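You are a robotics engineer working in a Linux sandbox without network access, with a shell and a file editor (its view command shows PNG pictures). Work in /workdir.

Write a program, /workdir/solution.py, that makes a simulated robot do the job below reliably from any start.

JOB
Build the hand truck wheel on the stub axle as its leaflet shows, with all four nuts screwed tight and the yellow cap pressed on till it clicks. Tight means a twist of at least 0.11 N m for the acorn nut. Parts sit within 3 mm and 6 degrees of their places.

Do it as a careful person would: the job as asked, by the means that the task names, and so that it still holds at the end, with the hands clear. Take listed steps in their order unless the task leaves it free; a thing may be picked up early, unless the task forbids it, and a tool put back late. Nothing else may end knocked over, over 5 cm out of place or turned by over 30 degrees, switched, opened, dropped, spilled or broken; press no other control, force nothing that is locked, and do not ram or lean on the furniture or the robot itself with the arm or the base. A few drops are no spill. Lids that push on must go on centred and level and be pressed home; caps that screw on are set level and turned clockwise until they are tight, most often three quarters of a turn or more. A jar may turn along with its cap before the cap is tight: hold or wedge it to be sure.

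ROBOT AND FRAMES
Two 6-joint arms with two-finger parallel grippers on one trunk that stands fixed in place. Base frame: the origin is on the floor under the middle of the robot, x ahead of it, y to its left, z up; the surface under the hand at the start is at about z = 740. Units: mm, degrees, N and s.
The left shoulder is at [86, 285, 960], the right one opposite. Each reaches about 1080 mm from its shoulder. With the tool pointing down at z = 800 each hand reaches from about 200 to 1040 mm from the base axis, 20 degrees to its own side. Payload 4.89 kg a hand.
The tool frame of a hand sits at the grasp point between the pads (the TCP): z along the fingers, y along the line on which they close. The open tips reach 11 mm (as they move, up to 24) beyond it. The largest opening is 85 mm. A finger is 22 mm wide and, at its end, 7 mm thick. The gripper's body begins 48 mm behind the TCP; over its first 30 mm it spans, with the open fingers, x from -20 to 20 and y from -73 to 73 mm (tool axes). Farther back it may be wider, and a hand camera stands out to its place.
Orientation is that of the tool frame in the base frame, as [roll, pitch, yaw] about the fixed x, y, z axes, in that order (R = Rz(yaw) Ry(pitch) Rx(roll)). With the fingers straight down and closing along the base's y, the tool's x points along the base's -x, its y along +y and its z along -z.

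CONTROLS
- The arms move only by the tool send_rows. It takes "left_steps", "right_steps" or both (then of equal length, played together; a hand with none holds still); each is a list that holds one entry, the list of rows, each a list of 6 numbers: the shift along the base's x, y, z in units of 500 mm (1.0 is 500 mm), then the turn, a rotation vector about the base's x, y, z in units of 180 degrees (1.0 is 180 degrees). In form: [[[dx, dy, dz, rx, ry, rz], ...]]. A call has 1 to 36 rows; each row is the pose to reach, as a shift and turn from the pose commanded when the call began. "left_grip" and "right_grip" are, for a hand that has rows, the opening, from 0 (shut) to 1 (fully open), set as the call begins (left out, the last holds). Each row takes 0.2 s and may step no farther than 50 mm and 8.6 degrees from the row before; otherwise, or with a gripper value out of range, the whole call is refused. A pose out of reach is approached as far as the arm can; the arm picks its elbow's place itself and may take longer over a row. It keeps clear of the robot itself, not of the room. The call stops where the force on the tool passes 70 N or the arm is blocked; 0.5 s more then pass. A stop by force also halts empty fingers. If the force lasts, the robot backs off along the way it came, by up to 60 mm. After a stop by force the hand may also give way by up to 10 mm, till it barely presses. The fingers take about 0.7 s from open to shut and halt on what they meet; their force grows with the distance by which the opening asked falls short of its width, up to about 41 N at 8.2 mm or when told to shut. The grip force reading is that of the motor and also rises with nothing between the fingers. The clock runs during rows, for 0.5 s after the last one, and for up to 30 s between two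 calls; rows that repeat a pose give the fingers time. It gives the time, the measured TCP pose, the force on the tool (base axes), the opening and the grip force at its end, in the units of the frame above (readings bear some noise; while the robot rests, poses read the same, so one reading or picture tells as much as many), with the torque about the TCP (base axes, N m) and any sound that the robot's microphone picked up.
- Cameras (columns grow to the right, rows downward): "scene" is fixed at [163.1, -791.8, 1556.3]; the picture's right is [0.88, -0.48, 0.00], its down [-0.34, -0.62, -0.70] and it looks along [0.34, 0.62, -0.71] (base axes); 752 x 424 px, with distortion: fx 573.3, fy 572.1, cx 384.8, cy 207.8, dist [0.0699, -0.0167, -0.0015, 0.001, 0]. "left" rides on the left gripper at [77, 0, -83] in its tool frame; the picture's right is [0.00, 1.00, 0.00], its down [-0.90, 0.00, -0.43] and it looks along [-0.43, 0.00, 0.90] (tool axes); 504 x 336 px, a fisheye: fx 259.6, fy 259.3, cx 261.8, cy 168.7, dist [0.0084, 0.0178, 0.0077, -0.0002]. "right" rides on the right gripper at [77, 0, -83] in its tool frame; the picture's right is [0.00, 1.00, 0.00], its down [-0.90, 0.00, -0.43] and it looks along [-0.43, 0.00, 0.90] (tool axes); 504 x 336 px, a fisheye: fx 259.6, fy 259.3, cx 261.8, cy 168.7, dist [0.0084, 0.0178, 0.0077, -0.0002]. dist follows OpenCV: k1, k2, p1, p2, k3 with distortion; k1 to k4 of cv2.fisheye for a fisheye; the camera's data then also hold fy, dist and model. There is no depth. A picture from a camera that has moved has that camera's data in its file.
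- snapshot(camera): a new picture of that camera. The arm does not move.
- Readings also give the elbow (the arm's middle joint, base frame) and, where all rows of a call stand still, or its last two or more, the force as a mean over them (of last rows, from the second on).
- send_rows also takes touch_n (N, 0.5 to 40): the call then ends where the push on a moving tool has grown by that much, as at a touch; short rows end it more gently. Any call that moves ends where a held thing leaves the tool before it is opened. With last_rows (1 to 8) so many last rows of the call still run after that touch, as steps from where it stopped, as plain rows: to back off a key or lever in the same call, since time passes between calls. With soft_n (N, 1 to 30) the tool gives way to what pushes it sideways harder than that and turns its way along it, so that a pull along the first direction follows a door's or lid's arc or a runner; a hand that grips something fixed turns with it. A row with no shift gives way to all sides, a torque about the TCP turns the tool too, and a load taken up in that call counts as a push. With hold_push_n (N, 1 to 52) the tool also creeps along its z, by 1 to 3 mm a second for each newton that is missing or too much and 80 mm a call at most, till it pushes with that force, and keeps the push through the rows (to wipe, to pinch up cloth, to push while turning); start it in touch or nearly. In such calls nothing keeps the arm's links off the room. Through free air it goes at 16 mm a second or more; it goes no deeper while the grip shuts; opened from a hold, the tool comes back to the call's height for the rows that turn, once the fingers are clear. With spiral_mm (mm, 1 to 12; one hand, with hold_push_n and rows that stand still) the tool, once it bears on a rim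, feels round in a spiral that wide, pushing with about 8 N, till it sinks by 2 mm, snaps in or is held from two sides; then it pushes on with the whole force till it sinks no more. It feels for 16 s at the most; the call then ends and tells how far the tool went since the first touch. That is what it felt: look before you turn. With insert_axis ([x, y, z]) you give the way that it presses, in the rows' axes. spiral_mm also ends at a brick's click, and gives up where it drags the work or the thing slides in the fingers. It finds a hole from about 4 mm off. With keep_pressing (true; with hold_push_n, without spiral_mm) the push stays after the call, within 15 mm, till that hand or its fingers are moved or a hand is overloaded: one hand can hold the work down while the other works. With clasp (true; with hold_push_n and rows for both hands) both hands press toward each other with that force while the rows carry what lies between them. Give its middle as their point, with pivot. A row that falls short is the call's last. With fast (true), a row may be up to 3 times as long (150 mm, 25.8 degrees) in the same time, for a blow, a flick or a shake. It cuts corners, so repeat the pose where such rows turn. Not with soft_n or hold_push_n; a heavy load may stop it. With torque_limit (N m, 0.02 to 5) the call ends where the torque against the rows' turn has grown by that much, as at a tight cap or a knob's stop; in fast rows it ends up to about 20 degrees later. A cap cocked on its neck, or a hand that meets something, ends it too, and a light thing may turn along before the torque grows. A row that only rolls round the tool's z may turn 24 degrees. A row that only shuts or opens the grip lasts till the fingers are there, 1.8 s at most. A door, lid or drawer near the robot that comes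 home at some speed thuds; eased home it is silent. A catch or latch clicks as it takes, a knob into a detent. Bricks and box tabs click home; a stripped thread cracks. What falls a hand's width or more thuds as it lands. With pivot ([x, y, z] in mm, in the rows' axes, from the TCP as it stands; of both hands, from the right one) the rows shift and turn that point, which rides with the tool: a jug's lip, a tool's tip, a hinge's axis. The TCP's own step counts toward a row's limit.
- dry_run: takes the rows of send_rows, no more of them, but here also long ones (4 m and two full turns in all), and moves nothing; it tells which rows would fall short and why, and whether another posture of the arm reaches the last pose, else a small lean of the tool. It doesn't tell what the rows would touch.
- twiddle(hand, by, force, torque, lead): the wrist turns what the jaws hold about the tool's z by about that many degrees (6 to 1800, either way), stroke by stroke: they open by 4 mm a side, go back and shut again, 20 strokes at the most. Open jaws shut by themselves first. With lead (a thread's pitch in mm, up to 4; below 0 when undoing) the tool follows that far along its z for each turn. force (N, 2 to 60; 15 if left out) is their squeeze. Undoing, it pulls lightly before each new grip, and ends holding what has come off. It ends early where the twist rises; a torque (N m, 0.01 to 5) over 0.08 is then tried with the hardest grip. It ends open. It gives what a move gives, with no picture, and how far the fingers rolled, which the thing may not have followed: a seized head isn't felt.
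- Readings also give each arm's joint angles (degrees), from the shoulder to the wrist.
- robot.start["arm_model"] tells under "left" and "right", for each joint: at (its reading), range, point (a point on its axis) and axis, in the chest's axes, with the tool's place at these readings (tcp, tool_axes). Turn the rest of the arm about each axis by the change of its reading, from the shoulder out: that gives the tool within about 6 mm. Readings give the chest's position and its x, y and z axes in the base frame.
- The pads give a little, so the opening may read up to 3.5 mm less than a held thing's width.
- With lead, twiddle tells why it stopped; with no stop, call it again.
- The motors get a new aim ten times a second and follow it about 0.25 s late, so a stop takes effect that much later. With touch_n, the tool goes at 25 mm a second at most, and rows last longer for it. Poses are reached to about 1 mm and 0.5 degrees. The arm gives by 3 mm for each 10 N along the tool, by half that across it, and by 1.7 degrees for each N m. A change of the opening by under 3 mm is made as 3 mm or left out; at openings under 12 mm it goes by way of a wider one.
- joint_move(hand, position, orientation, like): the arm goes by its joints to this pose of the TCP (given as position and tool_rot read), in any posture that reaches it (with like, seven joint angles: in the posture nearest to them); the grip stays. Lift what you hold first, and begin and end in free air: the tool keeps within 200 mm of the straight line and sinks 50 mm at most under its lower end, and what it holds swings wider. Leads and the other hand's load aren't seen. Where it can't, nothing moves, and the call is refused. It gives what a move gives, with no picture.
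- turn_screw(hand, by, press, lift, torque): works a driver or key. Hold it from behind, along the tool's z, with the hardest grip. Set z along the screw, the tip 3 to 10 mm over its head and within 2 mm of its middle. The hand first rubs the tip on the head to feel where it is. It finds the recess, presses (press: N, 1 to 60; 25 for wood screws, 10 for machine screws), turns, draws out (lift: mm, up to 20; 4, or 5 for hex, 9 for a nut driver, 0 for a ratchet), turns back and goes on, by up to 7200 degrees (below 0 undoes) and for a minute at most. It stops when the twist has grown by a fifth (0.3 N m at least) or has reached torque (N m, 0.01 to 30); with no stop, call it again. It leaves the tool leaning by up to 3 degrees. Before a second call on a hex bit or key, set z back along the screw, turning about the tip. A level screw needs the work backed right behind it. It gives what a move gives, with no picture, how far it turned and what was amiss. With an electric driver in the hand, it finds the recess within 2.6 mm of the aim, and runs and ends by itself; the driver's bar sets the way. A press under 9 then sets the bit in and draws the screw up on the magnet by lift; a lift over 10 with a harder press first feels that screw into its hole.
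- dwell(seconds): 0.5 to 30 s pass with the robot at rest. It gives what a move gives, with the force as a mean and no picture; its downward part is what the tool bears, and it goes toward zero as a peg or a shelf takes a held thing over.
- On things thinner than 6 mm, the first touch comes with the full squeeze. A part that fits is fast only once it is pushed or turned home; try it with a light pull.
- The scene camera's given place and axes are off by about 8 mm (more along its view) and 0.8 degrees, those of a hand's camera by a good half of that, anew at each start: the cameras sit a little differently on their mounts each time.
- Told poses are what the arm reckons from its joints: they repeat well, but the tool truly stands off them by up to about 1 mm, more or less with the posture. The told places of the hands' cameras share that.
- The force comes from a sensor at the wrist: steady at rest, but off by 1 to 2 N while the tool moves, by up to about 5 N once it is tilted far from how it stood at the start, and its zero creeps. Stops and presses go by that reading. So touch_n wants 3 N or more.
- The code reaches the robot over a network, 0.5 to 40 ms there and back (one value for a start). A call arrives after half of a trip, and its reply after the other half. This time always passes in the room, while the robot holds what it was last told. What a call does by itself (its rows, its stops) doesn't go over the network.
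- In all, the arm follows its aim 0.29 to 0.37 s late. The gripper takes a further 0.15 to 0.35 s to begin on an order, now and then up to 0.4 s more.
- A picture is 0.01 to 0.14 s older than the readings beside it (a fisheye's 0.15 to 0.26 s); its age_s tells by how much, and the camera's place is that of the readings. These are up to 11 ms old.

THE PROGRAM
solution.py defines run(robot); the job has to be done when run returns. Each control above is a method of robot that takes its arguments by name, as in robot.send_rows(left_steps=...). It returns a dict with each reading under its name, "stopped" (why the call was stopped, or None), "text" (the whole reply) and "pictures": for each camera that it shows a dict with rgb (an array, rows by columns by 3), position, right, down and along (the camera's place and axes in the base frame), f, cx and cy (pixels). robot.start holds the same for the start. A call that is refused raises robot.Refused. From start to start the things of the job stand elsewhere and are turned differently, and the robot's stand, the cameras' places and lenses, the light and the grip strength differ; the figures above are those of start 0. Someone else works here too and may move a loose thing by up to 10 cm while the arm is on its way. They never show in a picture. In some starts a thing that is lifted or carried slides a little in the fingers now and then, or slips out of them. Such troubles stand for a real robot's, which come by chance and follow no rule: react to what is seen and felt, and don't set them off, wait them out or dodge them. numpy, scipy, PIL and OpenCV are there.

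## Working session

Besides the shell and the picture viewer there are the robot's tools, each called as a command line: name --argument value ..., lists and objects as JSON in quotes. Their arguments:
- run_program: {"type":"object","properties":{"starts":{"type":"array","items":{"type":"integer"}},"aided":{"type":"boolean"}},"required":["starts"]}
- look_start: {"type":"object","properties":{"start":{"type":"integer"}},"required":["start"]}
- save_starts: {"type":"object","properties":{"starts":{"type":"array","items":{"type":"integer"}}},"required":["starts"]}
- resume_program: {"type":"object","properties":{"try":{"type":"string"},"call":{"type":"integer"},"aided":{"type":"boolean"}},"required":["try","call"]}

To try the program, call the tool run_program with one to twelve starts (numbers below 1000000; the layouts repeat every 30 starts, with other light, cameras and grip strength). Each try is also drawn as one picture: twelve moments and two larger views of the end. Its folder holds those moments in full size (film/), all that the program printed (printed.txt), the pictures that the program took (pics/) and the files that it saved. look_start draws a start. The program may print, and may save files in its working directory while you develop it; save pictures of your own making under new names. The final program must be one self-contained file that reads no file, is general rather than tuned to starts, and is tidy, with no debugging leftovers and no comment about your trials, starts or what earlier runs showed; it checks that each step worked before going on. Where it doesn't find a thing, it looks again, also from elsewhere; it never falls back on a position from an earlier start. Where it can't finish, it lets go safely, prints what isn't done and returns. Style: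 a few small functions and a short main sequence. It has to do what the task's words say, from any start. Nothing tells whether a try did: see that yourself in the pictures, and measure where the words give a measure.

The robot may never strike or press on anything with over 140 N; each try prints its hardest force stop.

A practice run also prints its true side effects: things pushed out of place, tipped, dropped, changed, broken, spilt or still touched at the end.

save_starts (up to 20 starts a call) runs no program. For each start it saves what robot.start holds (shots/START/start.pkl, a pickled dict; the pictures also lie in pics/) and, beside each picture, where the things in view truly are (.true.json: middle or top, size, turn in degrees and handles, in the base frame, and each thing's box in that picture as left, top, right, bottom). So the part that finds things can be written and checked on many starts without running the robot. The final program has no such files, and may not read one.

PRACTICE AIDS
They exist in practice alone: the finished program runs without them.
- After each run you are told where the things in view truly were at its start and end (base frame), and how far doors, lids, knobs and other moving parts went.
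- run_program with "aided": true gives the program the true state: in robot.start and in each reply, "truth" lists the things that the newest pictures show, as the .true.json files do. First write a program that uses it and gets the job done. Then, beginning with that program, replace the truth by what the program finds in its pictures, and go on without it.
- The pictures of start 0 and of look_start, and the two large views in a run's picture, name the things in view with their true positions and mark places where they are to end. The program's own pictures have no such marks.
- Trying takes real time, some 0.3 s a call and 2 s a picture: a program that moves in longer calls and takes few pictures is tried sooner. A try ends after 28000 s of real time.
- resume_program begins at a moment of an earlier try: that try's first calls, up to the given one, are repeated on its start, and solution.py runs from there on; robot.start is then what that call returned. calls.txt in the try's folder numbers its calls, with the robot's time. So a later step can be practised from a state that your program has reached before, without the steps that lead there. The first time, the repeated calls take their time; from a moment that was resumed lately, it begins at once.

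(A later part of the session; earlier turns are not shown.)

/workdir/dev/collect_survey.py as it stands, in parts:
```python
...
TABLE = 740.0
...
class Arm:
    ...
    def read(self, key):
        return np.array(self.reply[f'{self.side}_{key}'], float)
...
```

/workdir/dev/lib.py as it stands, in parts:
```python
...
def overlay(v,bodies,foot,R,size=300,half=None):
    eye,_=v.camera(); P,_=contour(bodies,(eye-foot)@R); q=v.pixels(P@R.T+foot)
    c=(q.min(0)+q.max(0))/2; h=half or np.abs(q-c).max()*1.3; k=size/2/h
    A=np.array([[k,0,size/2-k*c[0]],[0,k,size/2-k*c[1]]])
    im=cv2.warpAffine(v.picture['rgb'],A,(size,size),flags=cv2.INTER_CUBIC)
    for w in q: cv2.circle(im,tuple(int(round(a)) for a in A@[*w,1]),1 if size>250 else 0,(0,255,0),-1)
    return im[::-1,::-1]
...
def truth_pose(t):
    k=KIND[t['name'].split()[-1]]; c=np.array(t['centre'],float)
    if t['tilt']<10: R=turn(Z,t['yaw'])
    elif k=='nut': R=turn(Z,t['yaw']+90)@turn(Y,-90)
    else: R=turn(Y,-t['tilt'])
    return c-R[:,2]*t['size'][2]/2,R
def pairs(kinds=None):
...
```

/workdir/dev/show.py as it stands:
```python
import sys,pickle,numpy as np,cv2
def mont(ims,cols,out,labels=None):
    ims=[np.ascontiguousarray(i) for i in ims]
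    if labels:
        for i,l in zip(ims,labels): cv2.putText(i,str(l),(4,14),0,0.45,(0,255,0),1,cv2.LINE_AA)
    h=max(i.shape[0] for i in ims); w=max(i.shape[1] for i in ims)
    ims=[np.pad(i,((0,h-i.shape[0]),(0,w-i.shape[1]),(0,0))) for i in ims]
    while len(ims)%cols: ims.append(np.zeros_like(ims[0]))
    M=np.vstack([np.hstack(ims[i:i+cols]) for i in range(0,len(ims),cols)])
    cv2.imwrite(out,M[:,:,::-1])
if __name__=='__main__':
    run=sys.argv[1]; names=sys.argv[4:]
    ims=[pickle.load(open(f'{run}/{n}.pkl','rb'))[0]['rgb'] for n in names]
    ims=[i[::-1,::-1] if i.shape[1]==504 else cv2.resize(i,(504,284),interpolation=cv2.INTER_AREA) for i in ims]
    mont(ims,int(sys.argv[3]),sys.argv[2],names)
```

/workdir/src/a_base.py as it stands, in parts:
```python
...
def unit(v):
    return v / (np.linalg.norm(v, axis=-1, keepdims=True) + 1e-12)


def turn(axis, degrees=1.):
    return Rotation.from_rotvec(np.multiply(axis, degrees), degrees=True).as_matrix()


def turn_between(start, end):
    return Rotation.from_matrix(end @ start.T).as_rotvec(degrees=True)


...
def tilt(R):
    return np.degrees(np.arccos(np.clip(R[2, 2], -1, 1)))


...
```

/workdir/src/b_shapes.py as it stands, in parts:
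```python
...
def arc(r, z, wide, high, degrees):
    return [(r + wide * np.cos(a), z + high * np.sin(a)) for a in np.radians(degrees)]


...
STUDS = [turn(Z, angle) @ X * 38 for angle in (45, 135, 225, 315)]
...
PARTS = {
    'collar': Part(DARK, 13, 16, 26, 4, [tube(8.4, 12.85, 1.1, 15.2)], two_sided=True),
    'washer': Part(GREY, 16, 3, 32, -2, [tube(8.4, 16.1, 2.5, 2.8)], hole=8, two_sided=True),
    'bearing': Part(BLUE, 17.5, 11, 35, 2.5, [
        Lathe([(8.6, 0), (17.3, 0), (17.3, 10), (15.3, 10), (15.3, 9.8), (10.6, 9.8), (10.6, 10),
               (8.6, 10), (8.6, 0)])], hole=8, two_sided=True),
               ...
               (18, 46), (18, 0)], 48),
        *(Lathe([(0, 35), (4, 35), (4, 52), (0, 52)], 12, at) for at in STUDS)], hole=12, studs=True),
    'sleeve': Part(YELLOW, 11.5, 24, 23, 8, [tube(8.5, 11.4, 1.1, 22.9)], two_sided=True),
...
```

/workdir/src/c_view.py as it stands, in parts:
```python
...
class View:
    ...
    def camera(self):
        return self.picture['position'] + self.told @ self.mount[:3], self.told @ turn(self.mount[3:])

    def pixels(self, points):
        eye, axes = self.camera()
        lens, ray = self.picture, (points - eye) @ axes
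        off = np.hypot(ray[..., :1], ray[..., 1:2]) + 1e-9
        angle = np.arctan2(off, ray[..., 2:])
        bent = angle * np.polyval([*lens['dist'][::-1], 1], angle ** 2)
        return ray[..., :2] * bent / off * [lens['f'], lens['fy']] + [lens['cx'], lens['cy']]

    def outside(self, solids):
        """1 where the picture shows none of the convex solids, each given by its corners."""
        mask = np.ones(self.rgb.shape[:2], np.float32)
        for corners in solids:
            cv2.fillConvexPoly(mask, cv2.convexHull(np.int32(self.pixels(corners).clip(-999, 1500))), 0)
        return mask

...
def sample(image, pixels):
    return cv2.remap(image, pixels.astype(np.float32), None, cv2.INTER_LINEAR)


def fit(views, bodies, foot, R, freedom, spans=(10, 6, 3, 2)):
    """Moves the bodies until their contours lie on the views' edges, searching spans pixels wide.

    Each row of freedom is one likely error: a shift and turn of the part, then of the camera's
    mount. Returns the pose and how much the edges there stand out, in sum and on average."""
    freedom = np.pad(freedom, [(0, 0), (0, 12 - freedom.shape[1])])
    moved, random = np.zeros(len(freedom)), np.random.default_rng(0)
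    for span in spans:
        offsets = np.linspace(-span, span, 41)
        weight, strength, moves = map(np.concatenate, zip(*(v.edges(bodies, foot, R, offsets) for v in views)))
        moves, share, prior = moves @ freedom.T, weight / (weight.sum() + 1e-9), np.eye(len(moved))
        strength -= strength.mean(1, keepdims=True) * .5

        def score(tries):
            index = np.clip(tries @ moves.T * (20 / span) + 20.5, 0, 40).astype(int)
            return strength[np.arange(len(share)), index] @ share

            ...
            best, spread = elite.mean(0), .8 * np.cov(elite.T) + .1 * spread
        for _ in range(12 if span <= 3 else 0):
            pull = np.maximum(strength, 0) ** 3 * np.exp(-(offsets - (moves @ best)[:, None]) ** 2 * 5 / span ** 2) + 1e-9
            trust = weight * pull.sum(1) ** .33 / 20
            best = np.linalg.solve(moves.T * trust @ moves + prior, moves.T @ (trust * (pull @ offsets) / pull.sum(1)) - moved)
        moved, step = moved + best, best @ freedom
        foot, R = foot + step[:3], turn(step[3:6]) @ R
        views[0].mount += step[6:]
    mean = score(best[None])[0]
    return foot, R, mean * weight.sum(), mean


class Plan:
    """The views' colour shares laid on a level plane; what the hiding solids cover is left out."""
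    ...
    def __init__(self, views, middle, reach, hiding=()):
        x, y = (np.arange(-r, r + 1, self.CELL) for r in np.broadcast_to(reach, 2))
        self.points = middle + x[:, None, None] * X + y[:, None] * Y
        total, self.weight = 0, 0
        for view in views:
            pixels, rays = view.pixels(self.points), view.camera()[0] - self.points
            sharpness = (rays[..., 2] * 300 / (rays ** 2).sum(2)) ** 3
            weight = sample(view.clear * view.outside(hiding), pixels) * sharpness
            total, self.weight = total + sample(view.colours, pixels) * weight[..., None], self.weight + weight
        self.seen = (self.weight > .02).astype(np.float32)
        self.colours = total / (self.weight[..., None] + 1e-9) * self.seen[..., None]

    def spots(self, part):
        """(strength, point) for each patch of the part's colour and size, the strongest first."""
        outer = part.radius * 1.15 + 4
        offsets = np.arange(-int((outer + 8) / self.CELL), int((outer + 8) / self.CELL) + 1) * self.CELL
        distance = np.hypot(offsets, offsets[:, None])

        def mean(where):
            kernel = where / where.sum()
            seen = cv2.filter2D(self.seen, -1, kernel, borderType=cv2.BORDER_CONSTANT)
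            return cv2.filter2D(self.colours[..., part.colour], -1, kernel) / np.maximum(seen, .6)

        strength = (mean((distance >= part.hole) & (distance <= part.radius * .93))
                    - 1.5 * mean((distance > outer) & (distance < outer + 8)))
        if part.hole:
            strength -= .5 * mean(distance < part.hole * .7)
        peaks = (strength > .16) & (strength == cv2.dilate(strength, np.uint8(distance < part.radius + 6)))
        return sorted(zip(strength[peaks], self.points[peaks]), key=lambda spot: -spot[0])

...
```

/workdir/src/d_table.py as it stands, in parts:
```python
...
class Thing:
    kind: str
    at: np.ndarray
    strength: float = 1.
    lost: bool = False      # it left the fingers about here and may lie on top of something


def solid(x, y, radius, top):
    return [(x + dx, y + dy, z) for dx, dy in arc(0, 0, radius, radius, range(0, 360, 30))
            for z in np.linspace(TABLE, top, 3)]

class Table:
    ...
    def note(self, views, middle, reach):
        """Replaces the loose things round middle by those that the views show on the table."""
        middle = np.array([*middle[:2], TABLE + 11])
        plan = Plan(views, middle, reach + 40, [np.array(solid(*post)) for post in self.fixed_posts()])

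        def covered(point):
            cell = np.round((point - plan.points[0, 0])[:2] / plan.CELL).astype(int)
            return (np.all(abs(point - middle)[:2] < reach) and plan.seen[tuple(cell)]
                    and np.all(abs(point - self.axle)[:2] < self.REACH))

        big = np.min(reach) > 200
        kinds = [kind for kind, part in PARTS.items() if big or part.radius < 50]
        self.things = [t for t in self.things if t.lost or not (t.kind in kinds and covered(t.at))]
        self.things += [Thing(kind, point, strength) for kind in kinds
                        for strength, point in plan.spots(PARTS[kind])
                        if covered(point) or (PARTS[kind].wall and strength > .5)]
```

View /workdir/out/a.png

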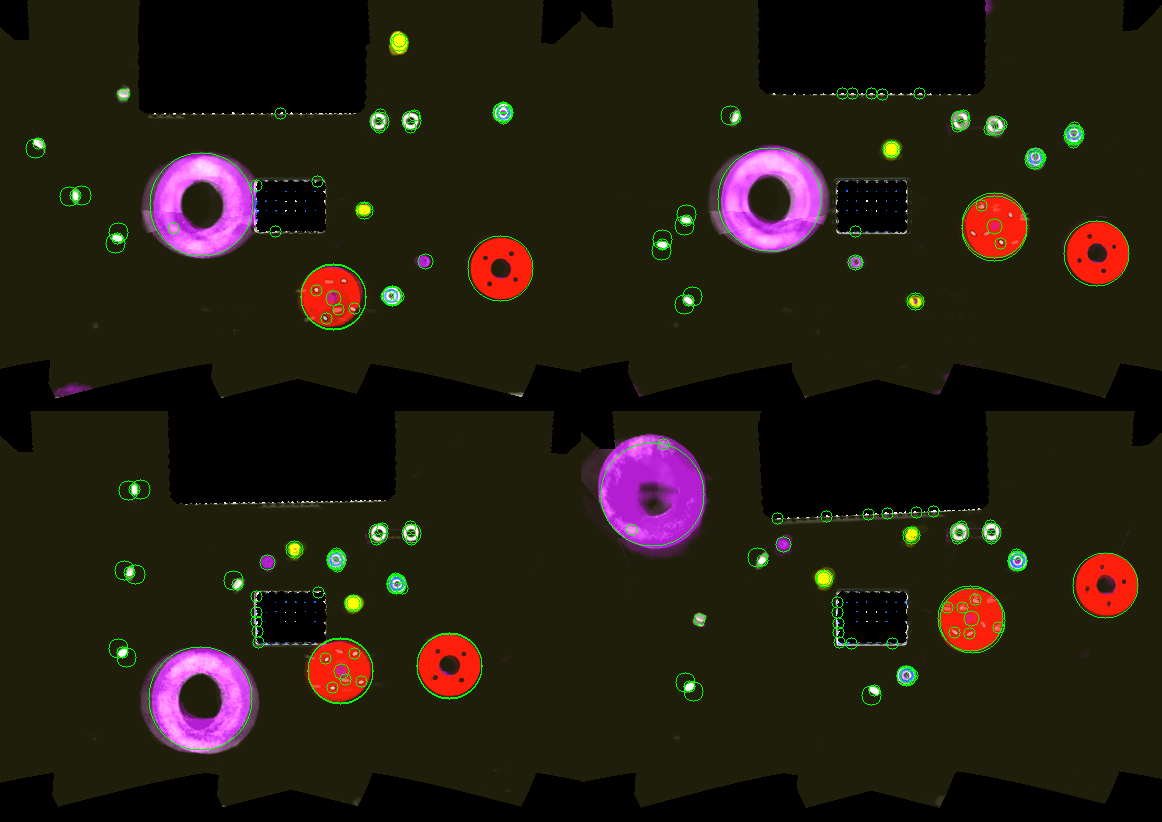

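```bash
cd /workdir; python3 - <<'E'
s=open('src/c_view.py').read()
s=s.replace('''.clip(-999, 1500))), 0)
        return mask''','''.clip(-999, 1500))), 0)
        return cv2.erode(mask, np.ones((2 * margin + 1,) * 2))''').replace("def outside(self, solids):","def outside(self, solids, margin=0):").replace("view.outside(hiding)","view.outside(hiding, 3)")
s=s.replace('''        def mean(where):
            kernel = where / where.sum()
            seen = cv2.filter2D(self.seen, -1, kernel, borderType=cv2.BORDER_CONSTANT)
            return cv2.filter2D(self.colours[..., part.colour], -1, kernel) / np.maximum(seen, .6)
''','''        def mean(where, share=self.colours[..., part.colour]):
            kernel = where / where.sum()
            return cv2.filter2D(share, -1, kernel) / np.maximum(cv2.filter2D(self.seen, -1, kernel), .6)
''').replace("mean(distance < part.hole * .7)","mean(distance < part.hole * .7, self.colours.sum(2))").replace("strength > .16","strength > .18")
s+='''
def rests(part):
    """The ways that a part may lie, as (orientation, how much its tilt is in doubt)."""
    spins = (0, 30, 60) if part.studs else (0, 30) if part is PARTS['nut'] else (0,)
    tilts = [0, 90] if part.two_sided else [0, 90, 180]
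    if part.radius > 1.3 * part.height:
        tilts += [20, 50]
    for slope in tilts:
        level = slope in (0, 180)
        ways = [0] if level else range(0, 180 if part.two_sided and slope == 90 else 360, 30 if slope == 90 else 60)
        for way, spin in product(ways, spins if level or not part.studs else spins[:1]):
            yield turn(Z, way) @ turn(Y, slope) @ turn(Z, spin), not level


def half_height(part, R):
    """How far the part's lowest point lies under its middle."""
    upright = abs(R[2, 2])
    return upright * part.height / 2 + np.sqrt(max(1 - upright ** 2, 0)) * part.radius


def shows_thread(views, foot, R):
    """Above 0 if a nut's dark thread shows where this pose has it, below 0 if it doesn't."""
    evidence = 0
    for view in views:
        facing = max(unit(foot - view.camera()[0]) @ R[:, 2], 0)
        light = sample(view.lab, view.pixels(foot + np.array([[*arc(0, 0, 1.5, 1.5, range(0, 360, 90)),
            *arc(0, 0, 20, 20, range(0, 360, 30))]]) @ np.array([R[:, 0], R[:, 1]])))[0, :, 0]
        evidence += facing * np.clip(.65 - light[:4].min() / np.median(light[4:]), -.3, .3)
    return evidence


def measure(views, part, middle):
    """The best pose of the part near middle: (merit, mean edge strength, foot, R)."""
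    spans = (16, 9, 5, 3, 2) if part.radius > 50 else (9, 5, 3, 2)
    results = []
    for R, tilted in rests(part):
        freedom = [[4, 0, 0, 0, 0, 0], [0, 4, 0, 0, 0, 0], [0, 0, 3, 0, 0, 0], [0, 0, 0, *(R[:, 2] * 10)]]
        if tilted:
            freedom += [[0, 0, 0, *(Z * 12)], [0, 0, 0, *(unit(np.cross(Z, R[:, 2])) * (3 if tilt(R) > 89 else 10))]]
        foot, R, length, mean = fit(views, part.bodies, middle - R[:, 2] * part.height / 2, R, np.array(freedom), spans)
        merit = mean * length ** .4 * (.92 if tilted else 1)
        if part is PARTS['nut']:
            merit *= 1 + shows_thread(views, foot, R)
        if foot[2] + R[2, 2] * part.height / 2 - half_height(part, R) > TABLE - 6:
            results.append((merit, mean, foot, R))
    return max(results, key=lambda result: result[0], default=(0, 0, middle, np.eye(3)))


def spots_in_depth(views, part, middle, reach, top):
    """The part's spots at whatever height up to top they show best, the strongest first."""
    found = [spot for z in np.arange(TABLE + min(part.height, 2 * part.radius) / 2, top + part.height / 2 + 1, 6)
             for spot in Plan(views, np.array([*middle[:2], z]), reach + part.radius * 1.2 + 12).spots(part)]
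    best = []
    for strength, point in sorted(found, key=lambda spot: -spot[0]):
        if np.hypot(*(point - middle)[:2]) < reach and all(np.linalg.norm(point - p) > part.radius + 8 for _, p in best):
            best.append((strength, point))
    return best

'''
s=s.replace("    mean = score(best[None])[0]\n    return foot, R, mean * weight.sum(), mean","    return foot, R, weight.sum(), score(best[None])[0]").replace("Returns the pose and how much the edges there stand out, in sum and on average.","Returns the pose, the contours' length in view and their mean edge strength.")
open('src/c_view.py','w').write(s)
s=open('src/b_shapes.py').read()
s=s.replace("for at in STUDS)], hole=12, studs=True)","for at in STUDS)], studs=True)")
open('src/b_shapes.py','w').write(s)
s=open('src/d_table.py').read()
i=s.index("        self.things += [Thing(kind, point")
s=s[:i]+'''        found = [Thing(kind, point, strength) for kind in kinds for strength, point in plan.spots(PARTS[kind])
                 if covered(point) or (PARTS[kind].wall and strength > .5)]
        for thing in sorted(found, key=lambda t: -t.strength - (PARTS[t.kind].radius > 50)):
            if not any(other.overlaps(thing) for other in self.things if not other.lost):
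                self.things.append(thing)

'''
s=s.replace('''may lie on top of something
''','''may lie on top of something

    def overlaps(self, other):
        part, distance = PARTS[self.kind], np.hypot(*(self.at - other.at)[:2])
        return abs(distance - part.wall) < part.radius - part.wall + PARTS[other.kind].radius * .6
''')
open('src/d_table.py','w').write(s)
E
cat > dev/t_meas.py <<'E'
exec(open('/workdir/dev/lib.py').read())
rs=np.random.default_rng(1); res={}; ims=[]; labs=[]
for run,tag,k,views,t in pairs(sys.argv[1:]):
    f0,R0=truth_pose(t); P=PARTS[k]; c0=np.array(t['centre'],float); t0=time.time()
    sp=spots_in_depth(views,P,c0+rs.uniform(-8,8,3),25,TABLE+(16 if P.radius<50 else 0))
    if not sp: print(run,tag,'NO SPOT'); continue
    merit,mean,f,R=measure(views,P,sp[0][1]); dt=time.time()-t0
    riv=[measure(views,Q,np.r_[sp[0][1][:2],sp[0][1][2] if Q.radius<50 else TABLE+Q.height/2])[0] for Q in PARTS.values() if Q is not P and Q.colour==P.colour and (Q.radius>50)==(P.radius>50)]
    d=f+R[:,2]*P.height/2-c0; e=np.degrees(np.arccos(np.clip(R[:,2]@R0[:,2],-1,1))); y=(turn_between(R0,R)[2]+45)%90-45 if P.studs else 0
    res.setdefault(k,[]).append([*d,e,y,mean,sp[0][0],*(sp[0][1]-c0),max(riv,default=0)/merit,dt])
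    if np.abs(d).max()>2.5 or e>6 or abs(y)>1.5 or max(riv,default=0)>merit*.95 or mean<1.25:
        print(run,tag,np.array(res[k][-1])); ims.append(overlay(views[1],P.bodies,f,R,300)); labs.append(run[14:]+tag)
for k,r in res.items(): r=np.array(r); print(k,len(r),'\n med',np.median(r,0),'\n sd ',r.std(0))
if ims: mont(ims[:20],5,'out/a.png',labs)
E
python3 dev/t_sv.py; python3 dev/t_meas.py
```

```text
012_start19 2.0s leaflet [-79.   3.] 422 0.3 14 ['bearing:/2']
012_start2 2.0s leaflet [-79.   6.] 423 -0.3 16 ['bearing:/2']
012_start27 2.0s leaflet [-81.   3.] 422 -0.5 14 ['bearing:/2']
012_start8 1.9s leaflet [-81.   6.] 423 -0.3 14 ['bearing:/2']
013_start1 1.9s leaflet [-82.   2.] 420 0.1 15 ['bearing:/2']
013_start10 1.9s leaflet [-77.   9.] 422 -0.4 15 ['bearing:T/2']
013_start11 2.0s leaflet [-80.   4.] 422 -1.5 18 ['bearing:/2']
013_start12 2.0s leaflet [-82.  -2.] 420 -0.4 15 ['bearing:/2']
013_start13 1.9s leaflet [-83.   4.] 422 0.0 16 ['bearing:/2']
013_start24 1.8s leaflet [-81.   0.] 420 0.0 14 ['bearing:/2']
013_start3 1.8s leaflet [-79.  -4.] 424 -0.4 14 ['bearing:/2']
013_start4 1.8s leaflet [-80.  -0.] 420 0.1 14 ['bearing:T/2']
013_start5 1.8s leaflet [-79.   3.] 422 0.1 14 ['bearing:/2']
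013_start6 1.8s leaflet [-81.   7.] 422 0.6 14 ['bearing:T/2', 'rim:/1', 'nut:TTfTf/4']
013_start7 1.8s leaflet [-80.  -0.] 422 0.7 14 ['bearing:T/2']
013_start9 1.8s leaflet [-82.   1.] 420 -0.1 16 ['bearing:/2', 'nut:fTTTfff/4']
collar 16 [0.67 0.77 0.91 0.94] false 14 [0.26 0.34 0.39] err [2.47 7.91]
washer 32 [0.34 0.5  0.68 0.82] false 1 [0.23 0.23 0.23] err [ 3.82 10.62]
hub 16 [0.59 0.83 0.9  0.94] false 1 [0.82 0.82 0.82] err [2.21 5.12]
sleeve 16 [0.6  0.61 0.73 0.88] false 0  err [2.1 6.8]
tire 16 [0.62 0.89 0.93 0.96] false 0  err [ 5.3  13.07]
rim 15 [0.86 0.9  0.94 0.95] false 0  err [2.03 5.31]
nut 62 [0.55 0.61 0.82 0.95] false 28 [0.23 0.32 0.85] err [2.75 7.34]
cap 16 [0.77 0.87 0.94 0.98] false 0  err [2.61 6.82]
bearing 4 [0.19 0.2  0.27 0.39] false 0  err [3.57 4.75]
runs/013_start1 collar0 [ -3.74  -1.02   4.59   0.     0.     0.9    0.56 -10.16  -4.54  12.     0.     0.1 ]
runs/013_start10 nut11 [0.84 0.11 2.75 0.58 0.   1.68 0.81 1.18 1.42 7.   0.71 0.41]
runs/013_start10 nut9 [ 0.6  -0.26  3.37  1.19  0.    1.55  0.87  0.92  0.77  7.    0.63  0.37]
runs/013_start13 nut10 [-1.31 -0.66  3.47  2.39  0.    1.61  0.9  -0.7  -5.05  1.    0.7   0.36]
runs/013_start13 nut11 [-1.43 -0.21  2.62  3.83  0.    1.23  0.81 -2.63  0.48  7.    0.77  0.37]
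runs/013_start24 bearing5 [ 0.39 -0.45 -3.11  0.    0.    1.24  0.21 -1.4  -1.48 12.5   0.    0.5 ]
runs/013_start24 nut11 [-0.65  0.32  1.36  0.76  0.    1.21  0.83 -0.13 -0.44  1.    0.7   0.38]
runs/013_start3 bearing2 [ 9.32 -3.98  1.5   0.    0.    0.91  0.23  6.61 -4.44  0.5   0.    0.4 ]
runs/013_start4 nut12 [ 0.49 -0.98  0.6   4.18  0.    1.19  0.83 -1.13 -1.27  1.    0.71  0.35]
runs/013_start4 nut9 [-10.31  -2.13  12.25 123.24   0.     0.88   0.8   -9.71   1.57  13.     0.95   0.35]
runs/013_start5 collar0 [-0.05  0.51 -0.17  0.    0.    0.99  0.39 -4.66  5.43  0.    0.    0.09]
runs/013_start6 bearing2 NO SPOT
runs/013_start6 nut10 [ 2.53  1.11 -0.07  1.51  0.    1.31  0.94  2.56  1.03  1.    0.81  0.27]
runs/013_start7 nut11 [ 1.53 -0.82  3.6   6.69  0.    0.96  0.47  1.57  1.66  7.    0.86  0.34]
runs/013_start7 nut9 [-0.28 -0.77  2.68  2.81  0.    1.34  0.9  -1.04  0.2   7.    0.91  0.37]
bearing 23 
 med [-0.05 -0.1   0.03  0.    0.    1.88  0.33  1.3  -0.83  6.5   0.    0.45] 
 sd  [2.07 1.01 1.   0.   0.   0.28 0.09 1.54 1.25 2.15 0.   0.06]
cap 10 
 med [ 0.1   0.11  0.67  0.    0.    1.73  1.   -0.26  0.2   0.    0.69  0.17] 
 sd  [0.83 0.61 1.   0.   0.   0.13 0.   0.89 0.64 0.   0.02 0.02]
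collar 12 
 med [ 0.03  0.04 -0.17  0.    0.    1.69  0.96 -0.35  0.4   0.    0.    0.09] 
 sd  [1.45 0.53 1.45 0.   0.   0.33 0.19 3.23 2.19 3.84 0.   0.01]
hub 12 
 med [-0.03  0.26  0.4   0.    0.23  1.59  0.89 -2.62  0.13  0.5   0.54  0.7 ] 
 sd  [0.8  0.43 0.4  0.   0.49 0.09 0.03 1.31 1.64 0.   0.04 0.09]
nut 45 
 med [ 0.05 -0.21  0.96  1.85  0.    1.48  0.83 -0.13 -0.4   1.    0.7   0.37] 
 sd  [ 1.75  0.79  1.99 17.9   0.    0.18  0.08  2.31  1.91  3.05  0.09  0.04]
rim 12 
 med [0.34 0.42 0.54 0.   0.23 1.67 0.93 0.89 1.33 0.   0.49 1.26] 
 sd  [0.81 0.71 0.4  0.   0.34 0.08 0.03 1.47 1.37 0.   0.03 0.14]
sleeve 11 
 med [-0.08  0.23  0.16  0.    0.    1.75  0.9  -0.54 -0.39  5.5   0.61  0.09] 
 sd  [0.8  0.67 0.82 0.   0.   0.15 0.01 1.05 1.   1.72 0.04 0.02]
tire 10 
 med [-0.31 -0.17 -0.13  0.    0.    1.92  0.98  4.8  -4.17  0.    0.    0.58] 
 sd  [0.89 1.05 0.38 0.   0.   0.25 0.01 1.94 1.5  0.   0.   0.07]
washer 24 
 med [-0.11  0.27  0.5   0.    0.    1.99  0.9   0.8   1.45 -1.5   0.51  0.27] 
 sd  [0.74 0.48 0.87 0.18 0.   0.16 0.1  1.16 0.89 0.8  0.04 0.03]
```

View /workdir/out/a.png

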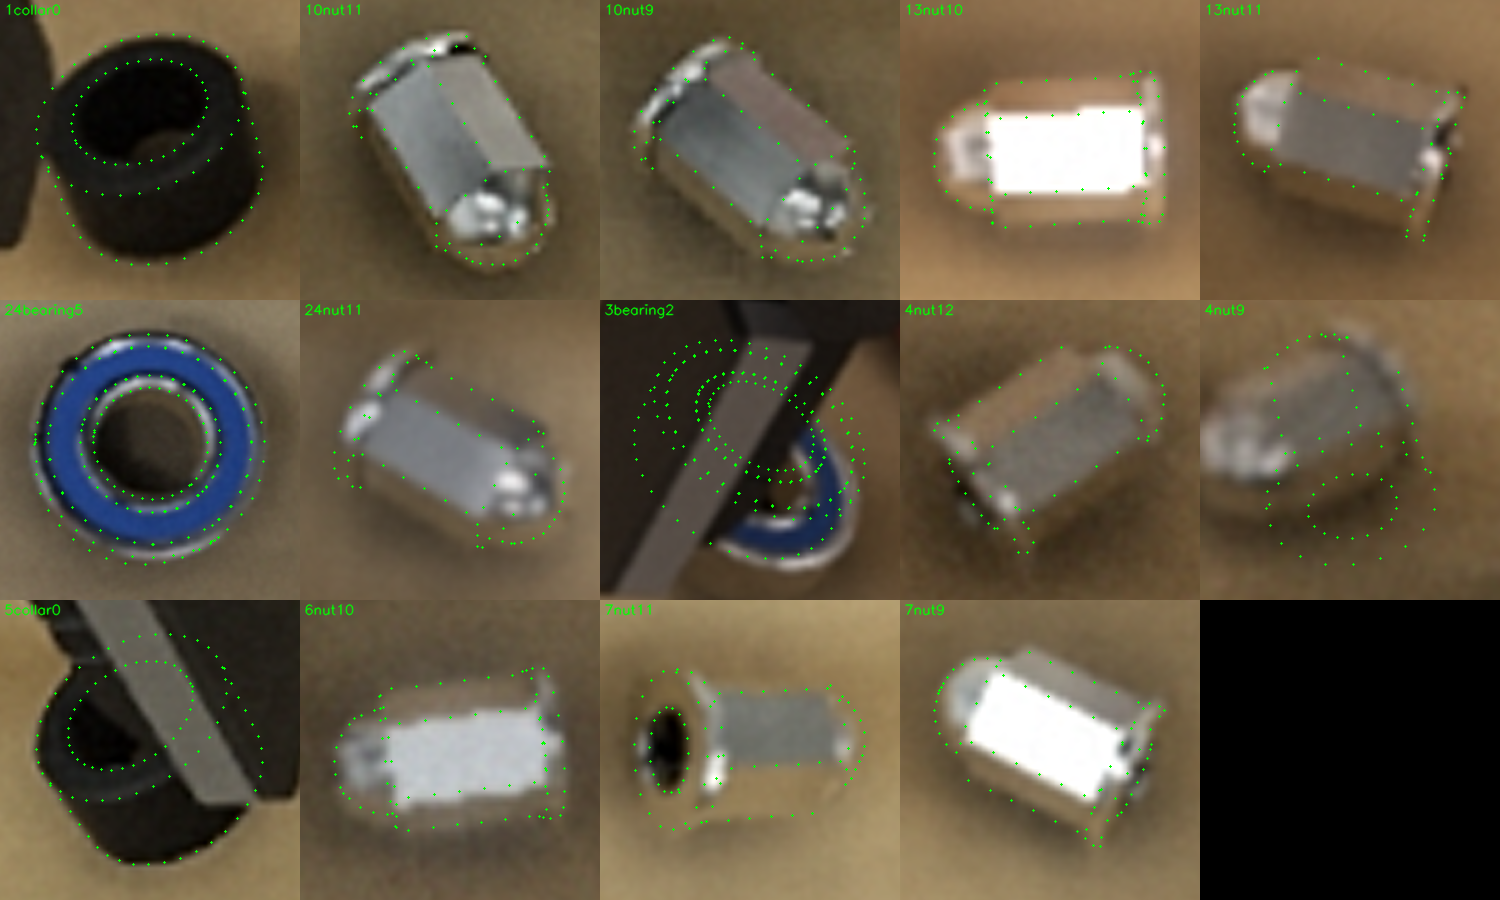

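```bash
cd /workdir; ls; ls src dev out runs; cat src/a_base.py src/b_shapes.py
```

```text
dev
out
pics
runs
shots
solution.py
src
start0
dev:
base.py
cal1.py
collect_close.py
collect_survey.py
crop.py
geo.py
geo2.py
layouts.py
lib.py
meas.py
mont.py
motion.py
show.py
slips.py
sv.py
t_cal.py
t_col.py
t_fit.py
t_mask.py
t_meas.py
t_nut.py
t_shape.py
t_sv.py
undist.py

out:
a.png
b.png
c.png
cal.pkl
d.png
layouts.pkl
m.png
mount0.npy

runs:
003_start0
004_start0
005_start0
006_start0
007_start0
008_start0
009_start0
010_start0
011_start0
012_start19
012_start2
012_start27
012_start8
013_start1
013_start10
013_start11
013_start12
013_start13
013_start24
013_start3
013_start4
013_start5
013_start6
013_start7
013_start9

src:
a_base.py
b_shapes.py
c_view.py
d_table.py
"""Builds the hand truck wheel on its stub axle, in the leaflet's order.

Lengths are mm, angles degrees. A pose is a point and a rotation matrix; a part's point is the
middle of its foot and its z is its axis.
"""
from dataclasses import dataclass
from itertools import product

import cv2
import numpy as np
from scipy.spatial.transform import Rotation

X, Y, Z = np.eye(3)
TABLE = 740.


class Trouble(Exception):
    """A step did not work."""


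def unit(v):
    return v / (np.linalg.norm(v, axis=-1, keepdims=True) + 1e-12)


def turn(axis, degrees=1.):
    return Rotation.from_rotvec(np.multiply(axis, degrees), degrees=True).as_matrix()


def turn_between(start, end):
    return Rotation.from_matrix(end @ start.T).as_rotvec(degrees=True)


def heading(v):
    return np.degrees(np.arctan2(v[1], v[0]))


def tilt(R):
    return np.degrees(np.arccos(np.clip(R[2, 2], -1, 1)))


def down(yaw=0., lean=0.):
    """Tool pointing down with its camera behind, the tips leaning forward, turned by yaw."""
    return turn(Z, yaw) @ turn(Y, 180 - lean)


def tip_reach(gap):
    return np.interp(gap, [15, 25, 35, 50, 70, 85], [24.1, 23.9, 23.2, 20.8, 16.2, 10.8])


# ---------------------------------------------------------------- the parts' shapes

class Lathe:
    """A body turned from a profile of (radius, height) corners, as a mesh of edges."""

    def __init__(self, profile, sides=36, at=(0, 0, 0), stretch=1.):
        self.profile, self.at = np.array(profile, float), np.array(at, float)
        r, z = self.profile.T[:, :, None]
        angle = np.radians(90 + (np.arange(sides) + .5) * 360 / sides)
        grid = np.stack([r * np.cos(angle), r * np.sin(angle) * stretch, z + 0 * angle], -1) + at
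        around, along = np.roll(grid, -1, 1) - grid, np.diff(grid, axis=0)
        faces = unit(np.cross(around[:-1] + around[1:], along))
        ring_faces = np.concatenate([faces[:1], faces, faces[-1:]])
        edges = [(grid, around, ring_faces[:-1], ring_faces[1:]),
                 (grid[:-1], along, np.roll(faces, 1, 1), faces)]
        start, run, left, right = (np.concatenate([a.reshape(-1, 3) for a in both])
                                   for both in zip(*edges))
        pieces = np.ceil(np.linalg.norm(run, axis=1) / (2 + r.max() / 10)).astype(int)
        edge = np.repeat(np.arange(len(run)), pieces)
        share = np.concatenate([(np.arange(n) + .5) / n for n in pieces if n])
        self.points = start[edge] + share[:, None] * run[edge]
        self.runs, self.faces = run[edge] / pieces[edge, None], np.stack([left[edge], right[edge]])
        self.sharp = (left * right).sum(1)[edge] < .75
        self.section = cv2.fillPoly(np.zeros((440, 440), np.uint8), [np.int32(self.profile * 4)], 1)
        self.section = cv2.erode(self.section, np.ones((3, 3))) * (sides > 4)

    def contour(self, eye):
        """Points and runs of the creases and outlines that face the eye."""
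        front = ((eye - self.points) * self.faces).sum(2) > 0
        shown = (front[0] != front[1]) | (front[0] & self.sharp)
        return self.points[shown], self.runs[shown]

    def holds(self, points):
        x, y, z = np.moveaxis(points - self.at, -1, 0) * 4
        return self.section[np.clip(z, -1, 439).astype(int), np.minimum(np.hypot(x, y), 439).astype(int)] > 0


def tube(inner, outer, low, high):
    return Lathe([(inner, low), (outer, low), (outer, high), (inner, high), (inner, low)])


def arc(r, z, wide, high, degrees):
    return [(r + wide * np.cos(a), z + high * np.sin(a)) for a in np.radians(degrees)]


def contour(bodies, eye):
    """What the eye sees of several bodies' contours, in their own frame."""
    points, runs = map(np.concatenate, zip(*(body.contour(eye) for body in bodies)))
    rays = points + unit(eye - points) * np.geomspace(1.5, 60, 10)[:, None, None]
    seen = ~np.any([body.holds(rays).any(0) for body in bodies], 0)
    return points[seen], runs[seen]


@dataclass(frozen=True)
class Part:
    colour: int
    radius: float
    height: float
    width: float        # of the place where it is gripped
    tips: float         # height of the finger tips over its foot in that grip
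    bodies: list
    hole: float = 0.    # radius within which its colour does not show from above
    wall: float = 0.    # distance of the grip from its axis
    studs: bool = False
    two_sided: bool = False


RED, BLUE, YELLOW, DARK, GREY = range(5)
STUDS = [turn(Z, angle) @ X * 38 for angle in (45, 135, 225, 315)]
AXLE_HEIGHT = 98
STAND = [Lathe([(0, 0), (70.7, 0), (70.7, 7.5), (0, 7.5)], 4, stretch=1.4),
         Lathe([(15, 7.5), (15, 13), (7.7, 13)]),
         Lathe([(0, 14), (7.7, 14), (7.7, 95), (6, AXLE_HEIGHT), (0, AXLE_HEIGHT)])]
PARTS = {
    'collar': Part(DARK, 13, 16, 26, 4, [tube(8.4, 12.85, 1.1, 15.2)], two_sided=True),
    'washer': Part(GREY, 16, 3, 32, -2, [tube(8.4, 16.1, 2.5, 2.8)], hole=8, two_sided=True),
    'bearing': Part(BLUE, 17.5, 11, 35, 2.5, [
        Lathe([(8.6, 0), (17.3, 0), (17.3, 10), (15.3, 10), (15.3, 9.8), (10.6, 9.8), (10.6, 10),
               (8.6, 10), (8.6, 0)])], hole=8, two_sided=True),
    'hub': Part(RED, 62.5, 53, 41, 36.5, [
        Lathe([(18, 0), (62.5, 0), (62.5, 2), (52.5, 2), (52.5, 33), (50, 35), (20, 35), (20, 46),
               (18, 46), (18, 0)], 48),
        *(Lathe([(0, 35), (4, 35), (4, 52), (0, 52)], 12, at) for at in STUDS)], studs=True),
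    'sleeve': Part(YELLOW, 11.5, 24, 23, 8, [tube(8.5, 11.4, 1.1, 22.9)], two_sided=True),
    'tire': Part(DARK, 100, 52, 47, 32, [
        Lathe([(52.6, 6), (64, 0), (84, 0), (97, 7), (98.5, 13), (98.5, 38), (97, 44), (84, 51),
               (64, 51), (52.6, 45), (52.6, 6)], 48)], hole=50, wall=76, two_sided=True),
    'rim': Part(RED, 62.5, 12, 48.5, 4, [
        Lathe([(21.5, 0), (50, 0), (62.3, 8), (62.3, 10), (50.2, 10), (50, 2), (24, 2), (24, 11),
               (21.5, 11), (21.5, 0)], 48),
        *(Lathe([(6, 2), (4.7, 2), (4.7, 0)], 12, at) for at in STUDS)], hole=21, studs=True),
    'nut': Part(GREY, 8, 23, 13, 9, [
        Lathe([(4.3, 8), (4.3, 0), (8, 0), (8, 1.8), (6, 1.8)], 18),
        Lathe([(0, 1.8), (7.5, 1.8), (7.5, 17.2), (0, 17.2)], 6),
        Lathe(arc(0, 17.3, 5.8, 5.7, range(0, 91, 30)), 12)]),
    'cap': Part(YELLOW, 15, 22, 30, 3, [
        Lathe([(0, 13), (8, 13), (8, 1), (15.1, 1), (15.1, 12.7),
               *arc(0, 13, 14.7, 8, range(15, 91, 15))])]),
}


def finger_slices(gap):
    """Corners of cross-sections through one finger, from its tip to the palm, in the tool frame."""
    tip, inner = tip_reach(gap), gap / 2
    slices = [(tip, 11, inner, inner + 7), (tip - 19, 11, inner, inner + 11),
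              (tip - 38, 14, inner, inner + 17), (-48, 20, 0, .75 * inner + 41), (-78, 20, 0, 73)]
    return np.array([[(x, y, z) for x in (-half, half) for y in sides] for z, half, *sides in slices])
```

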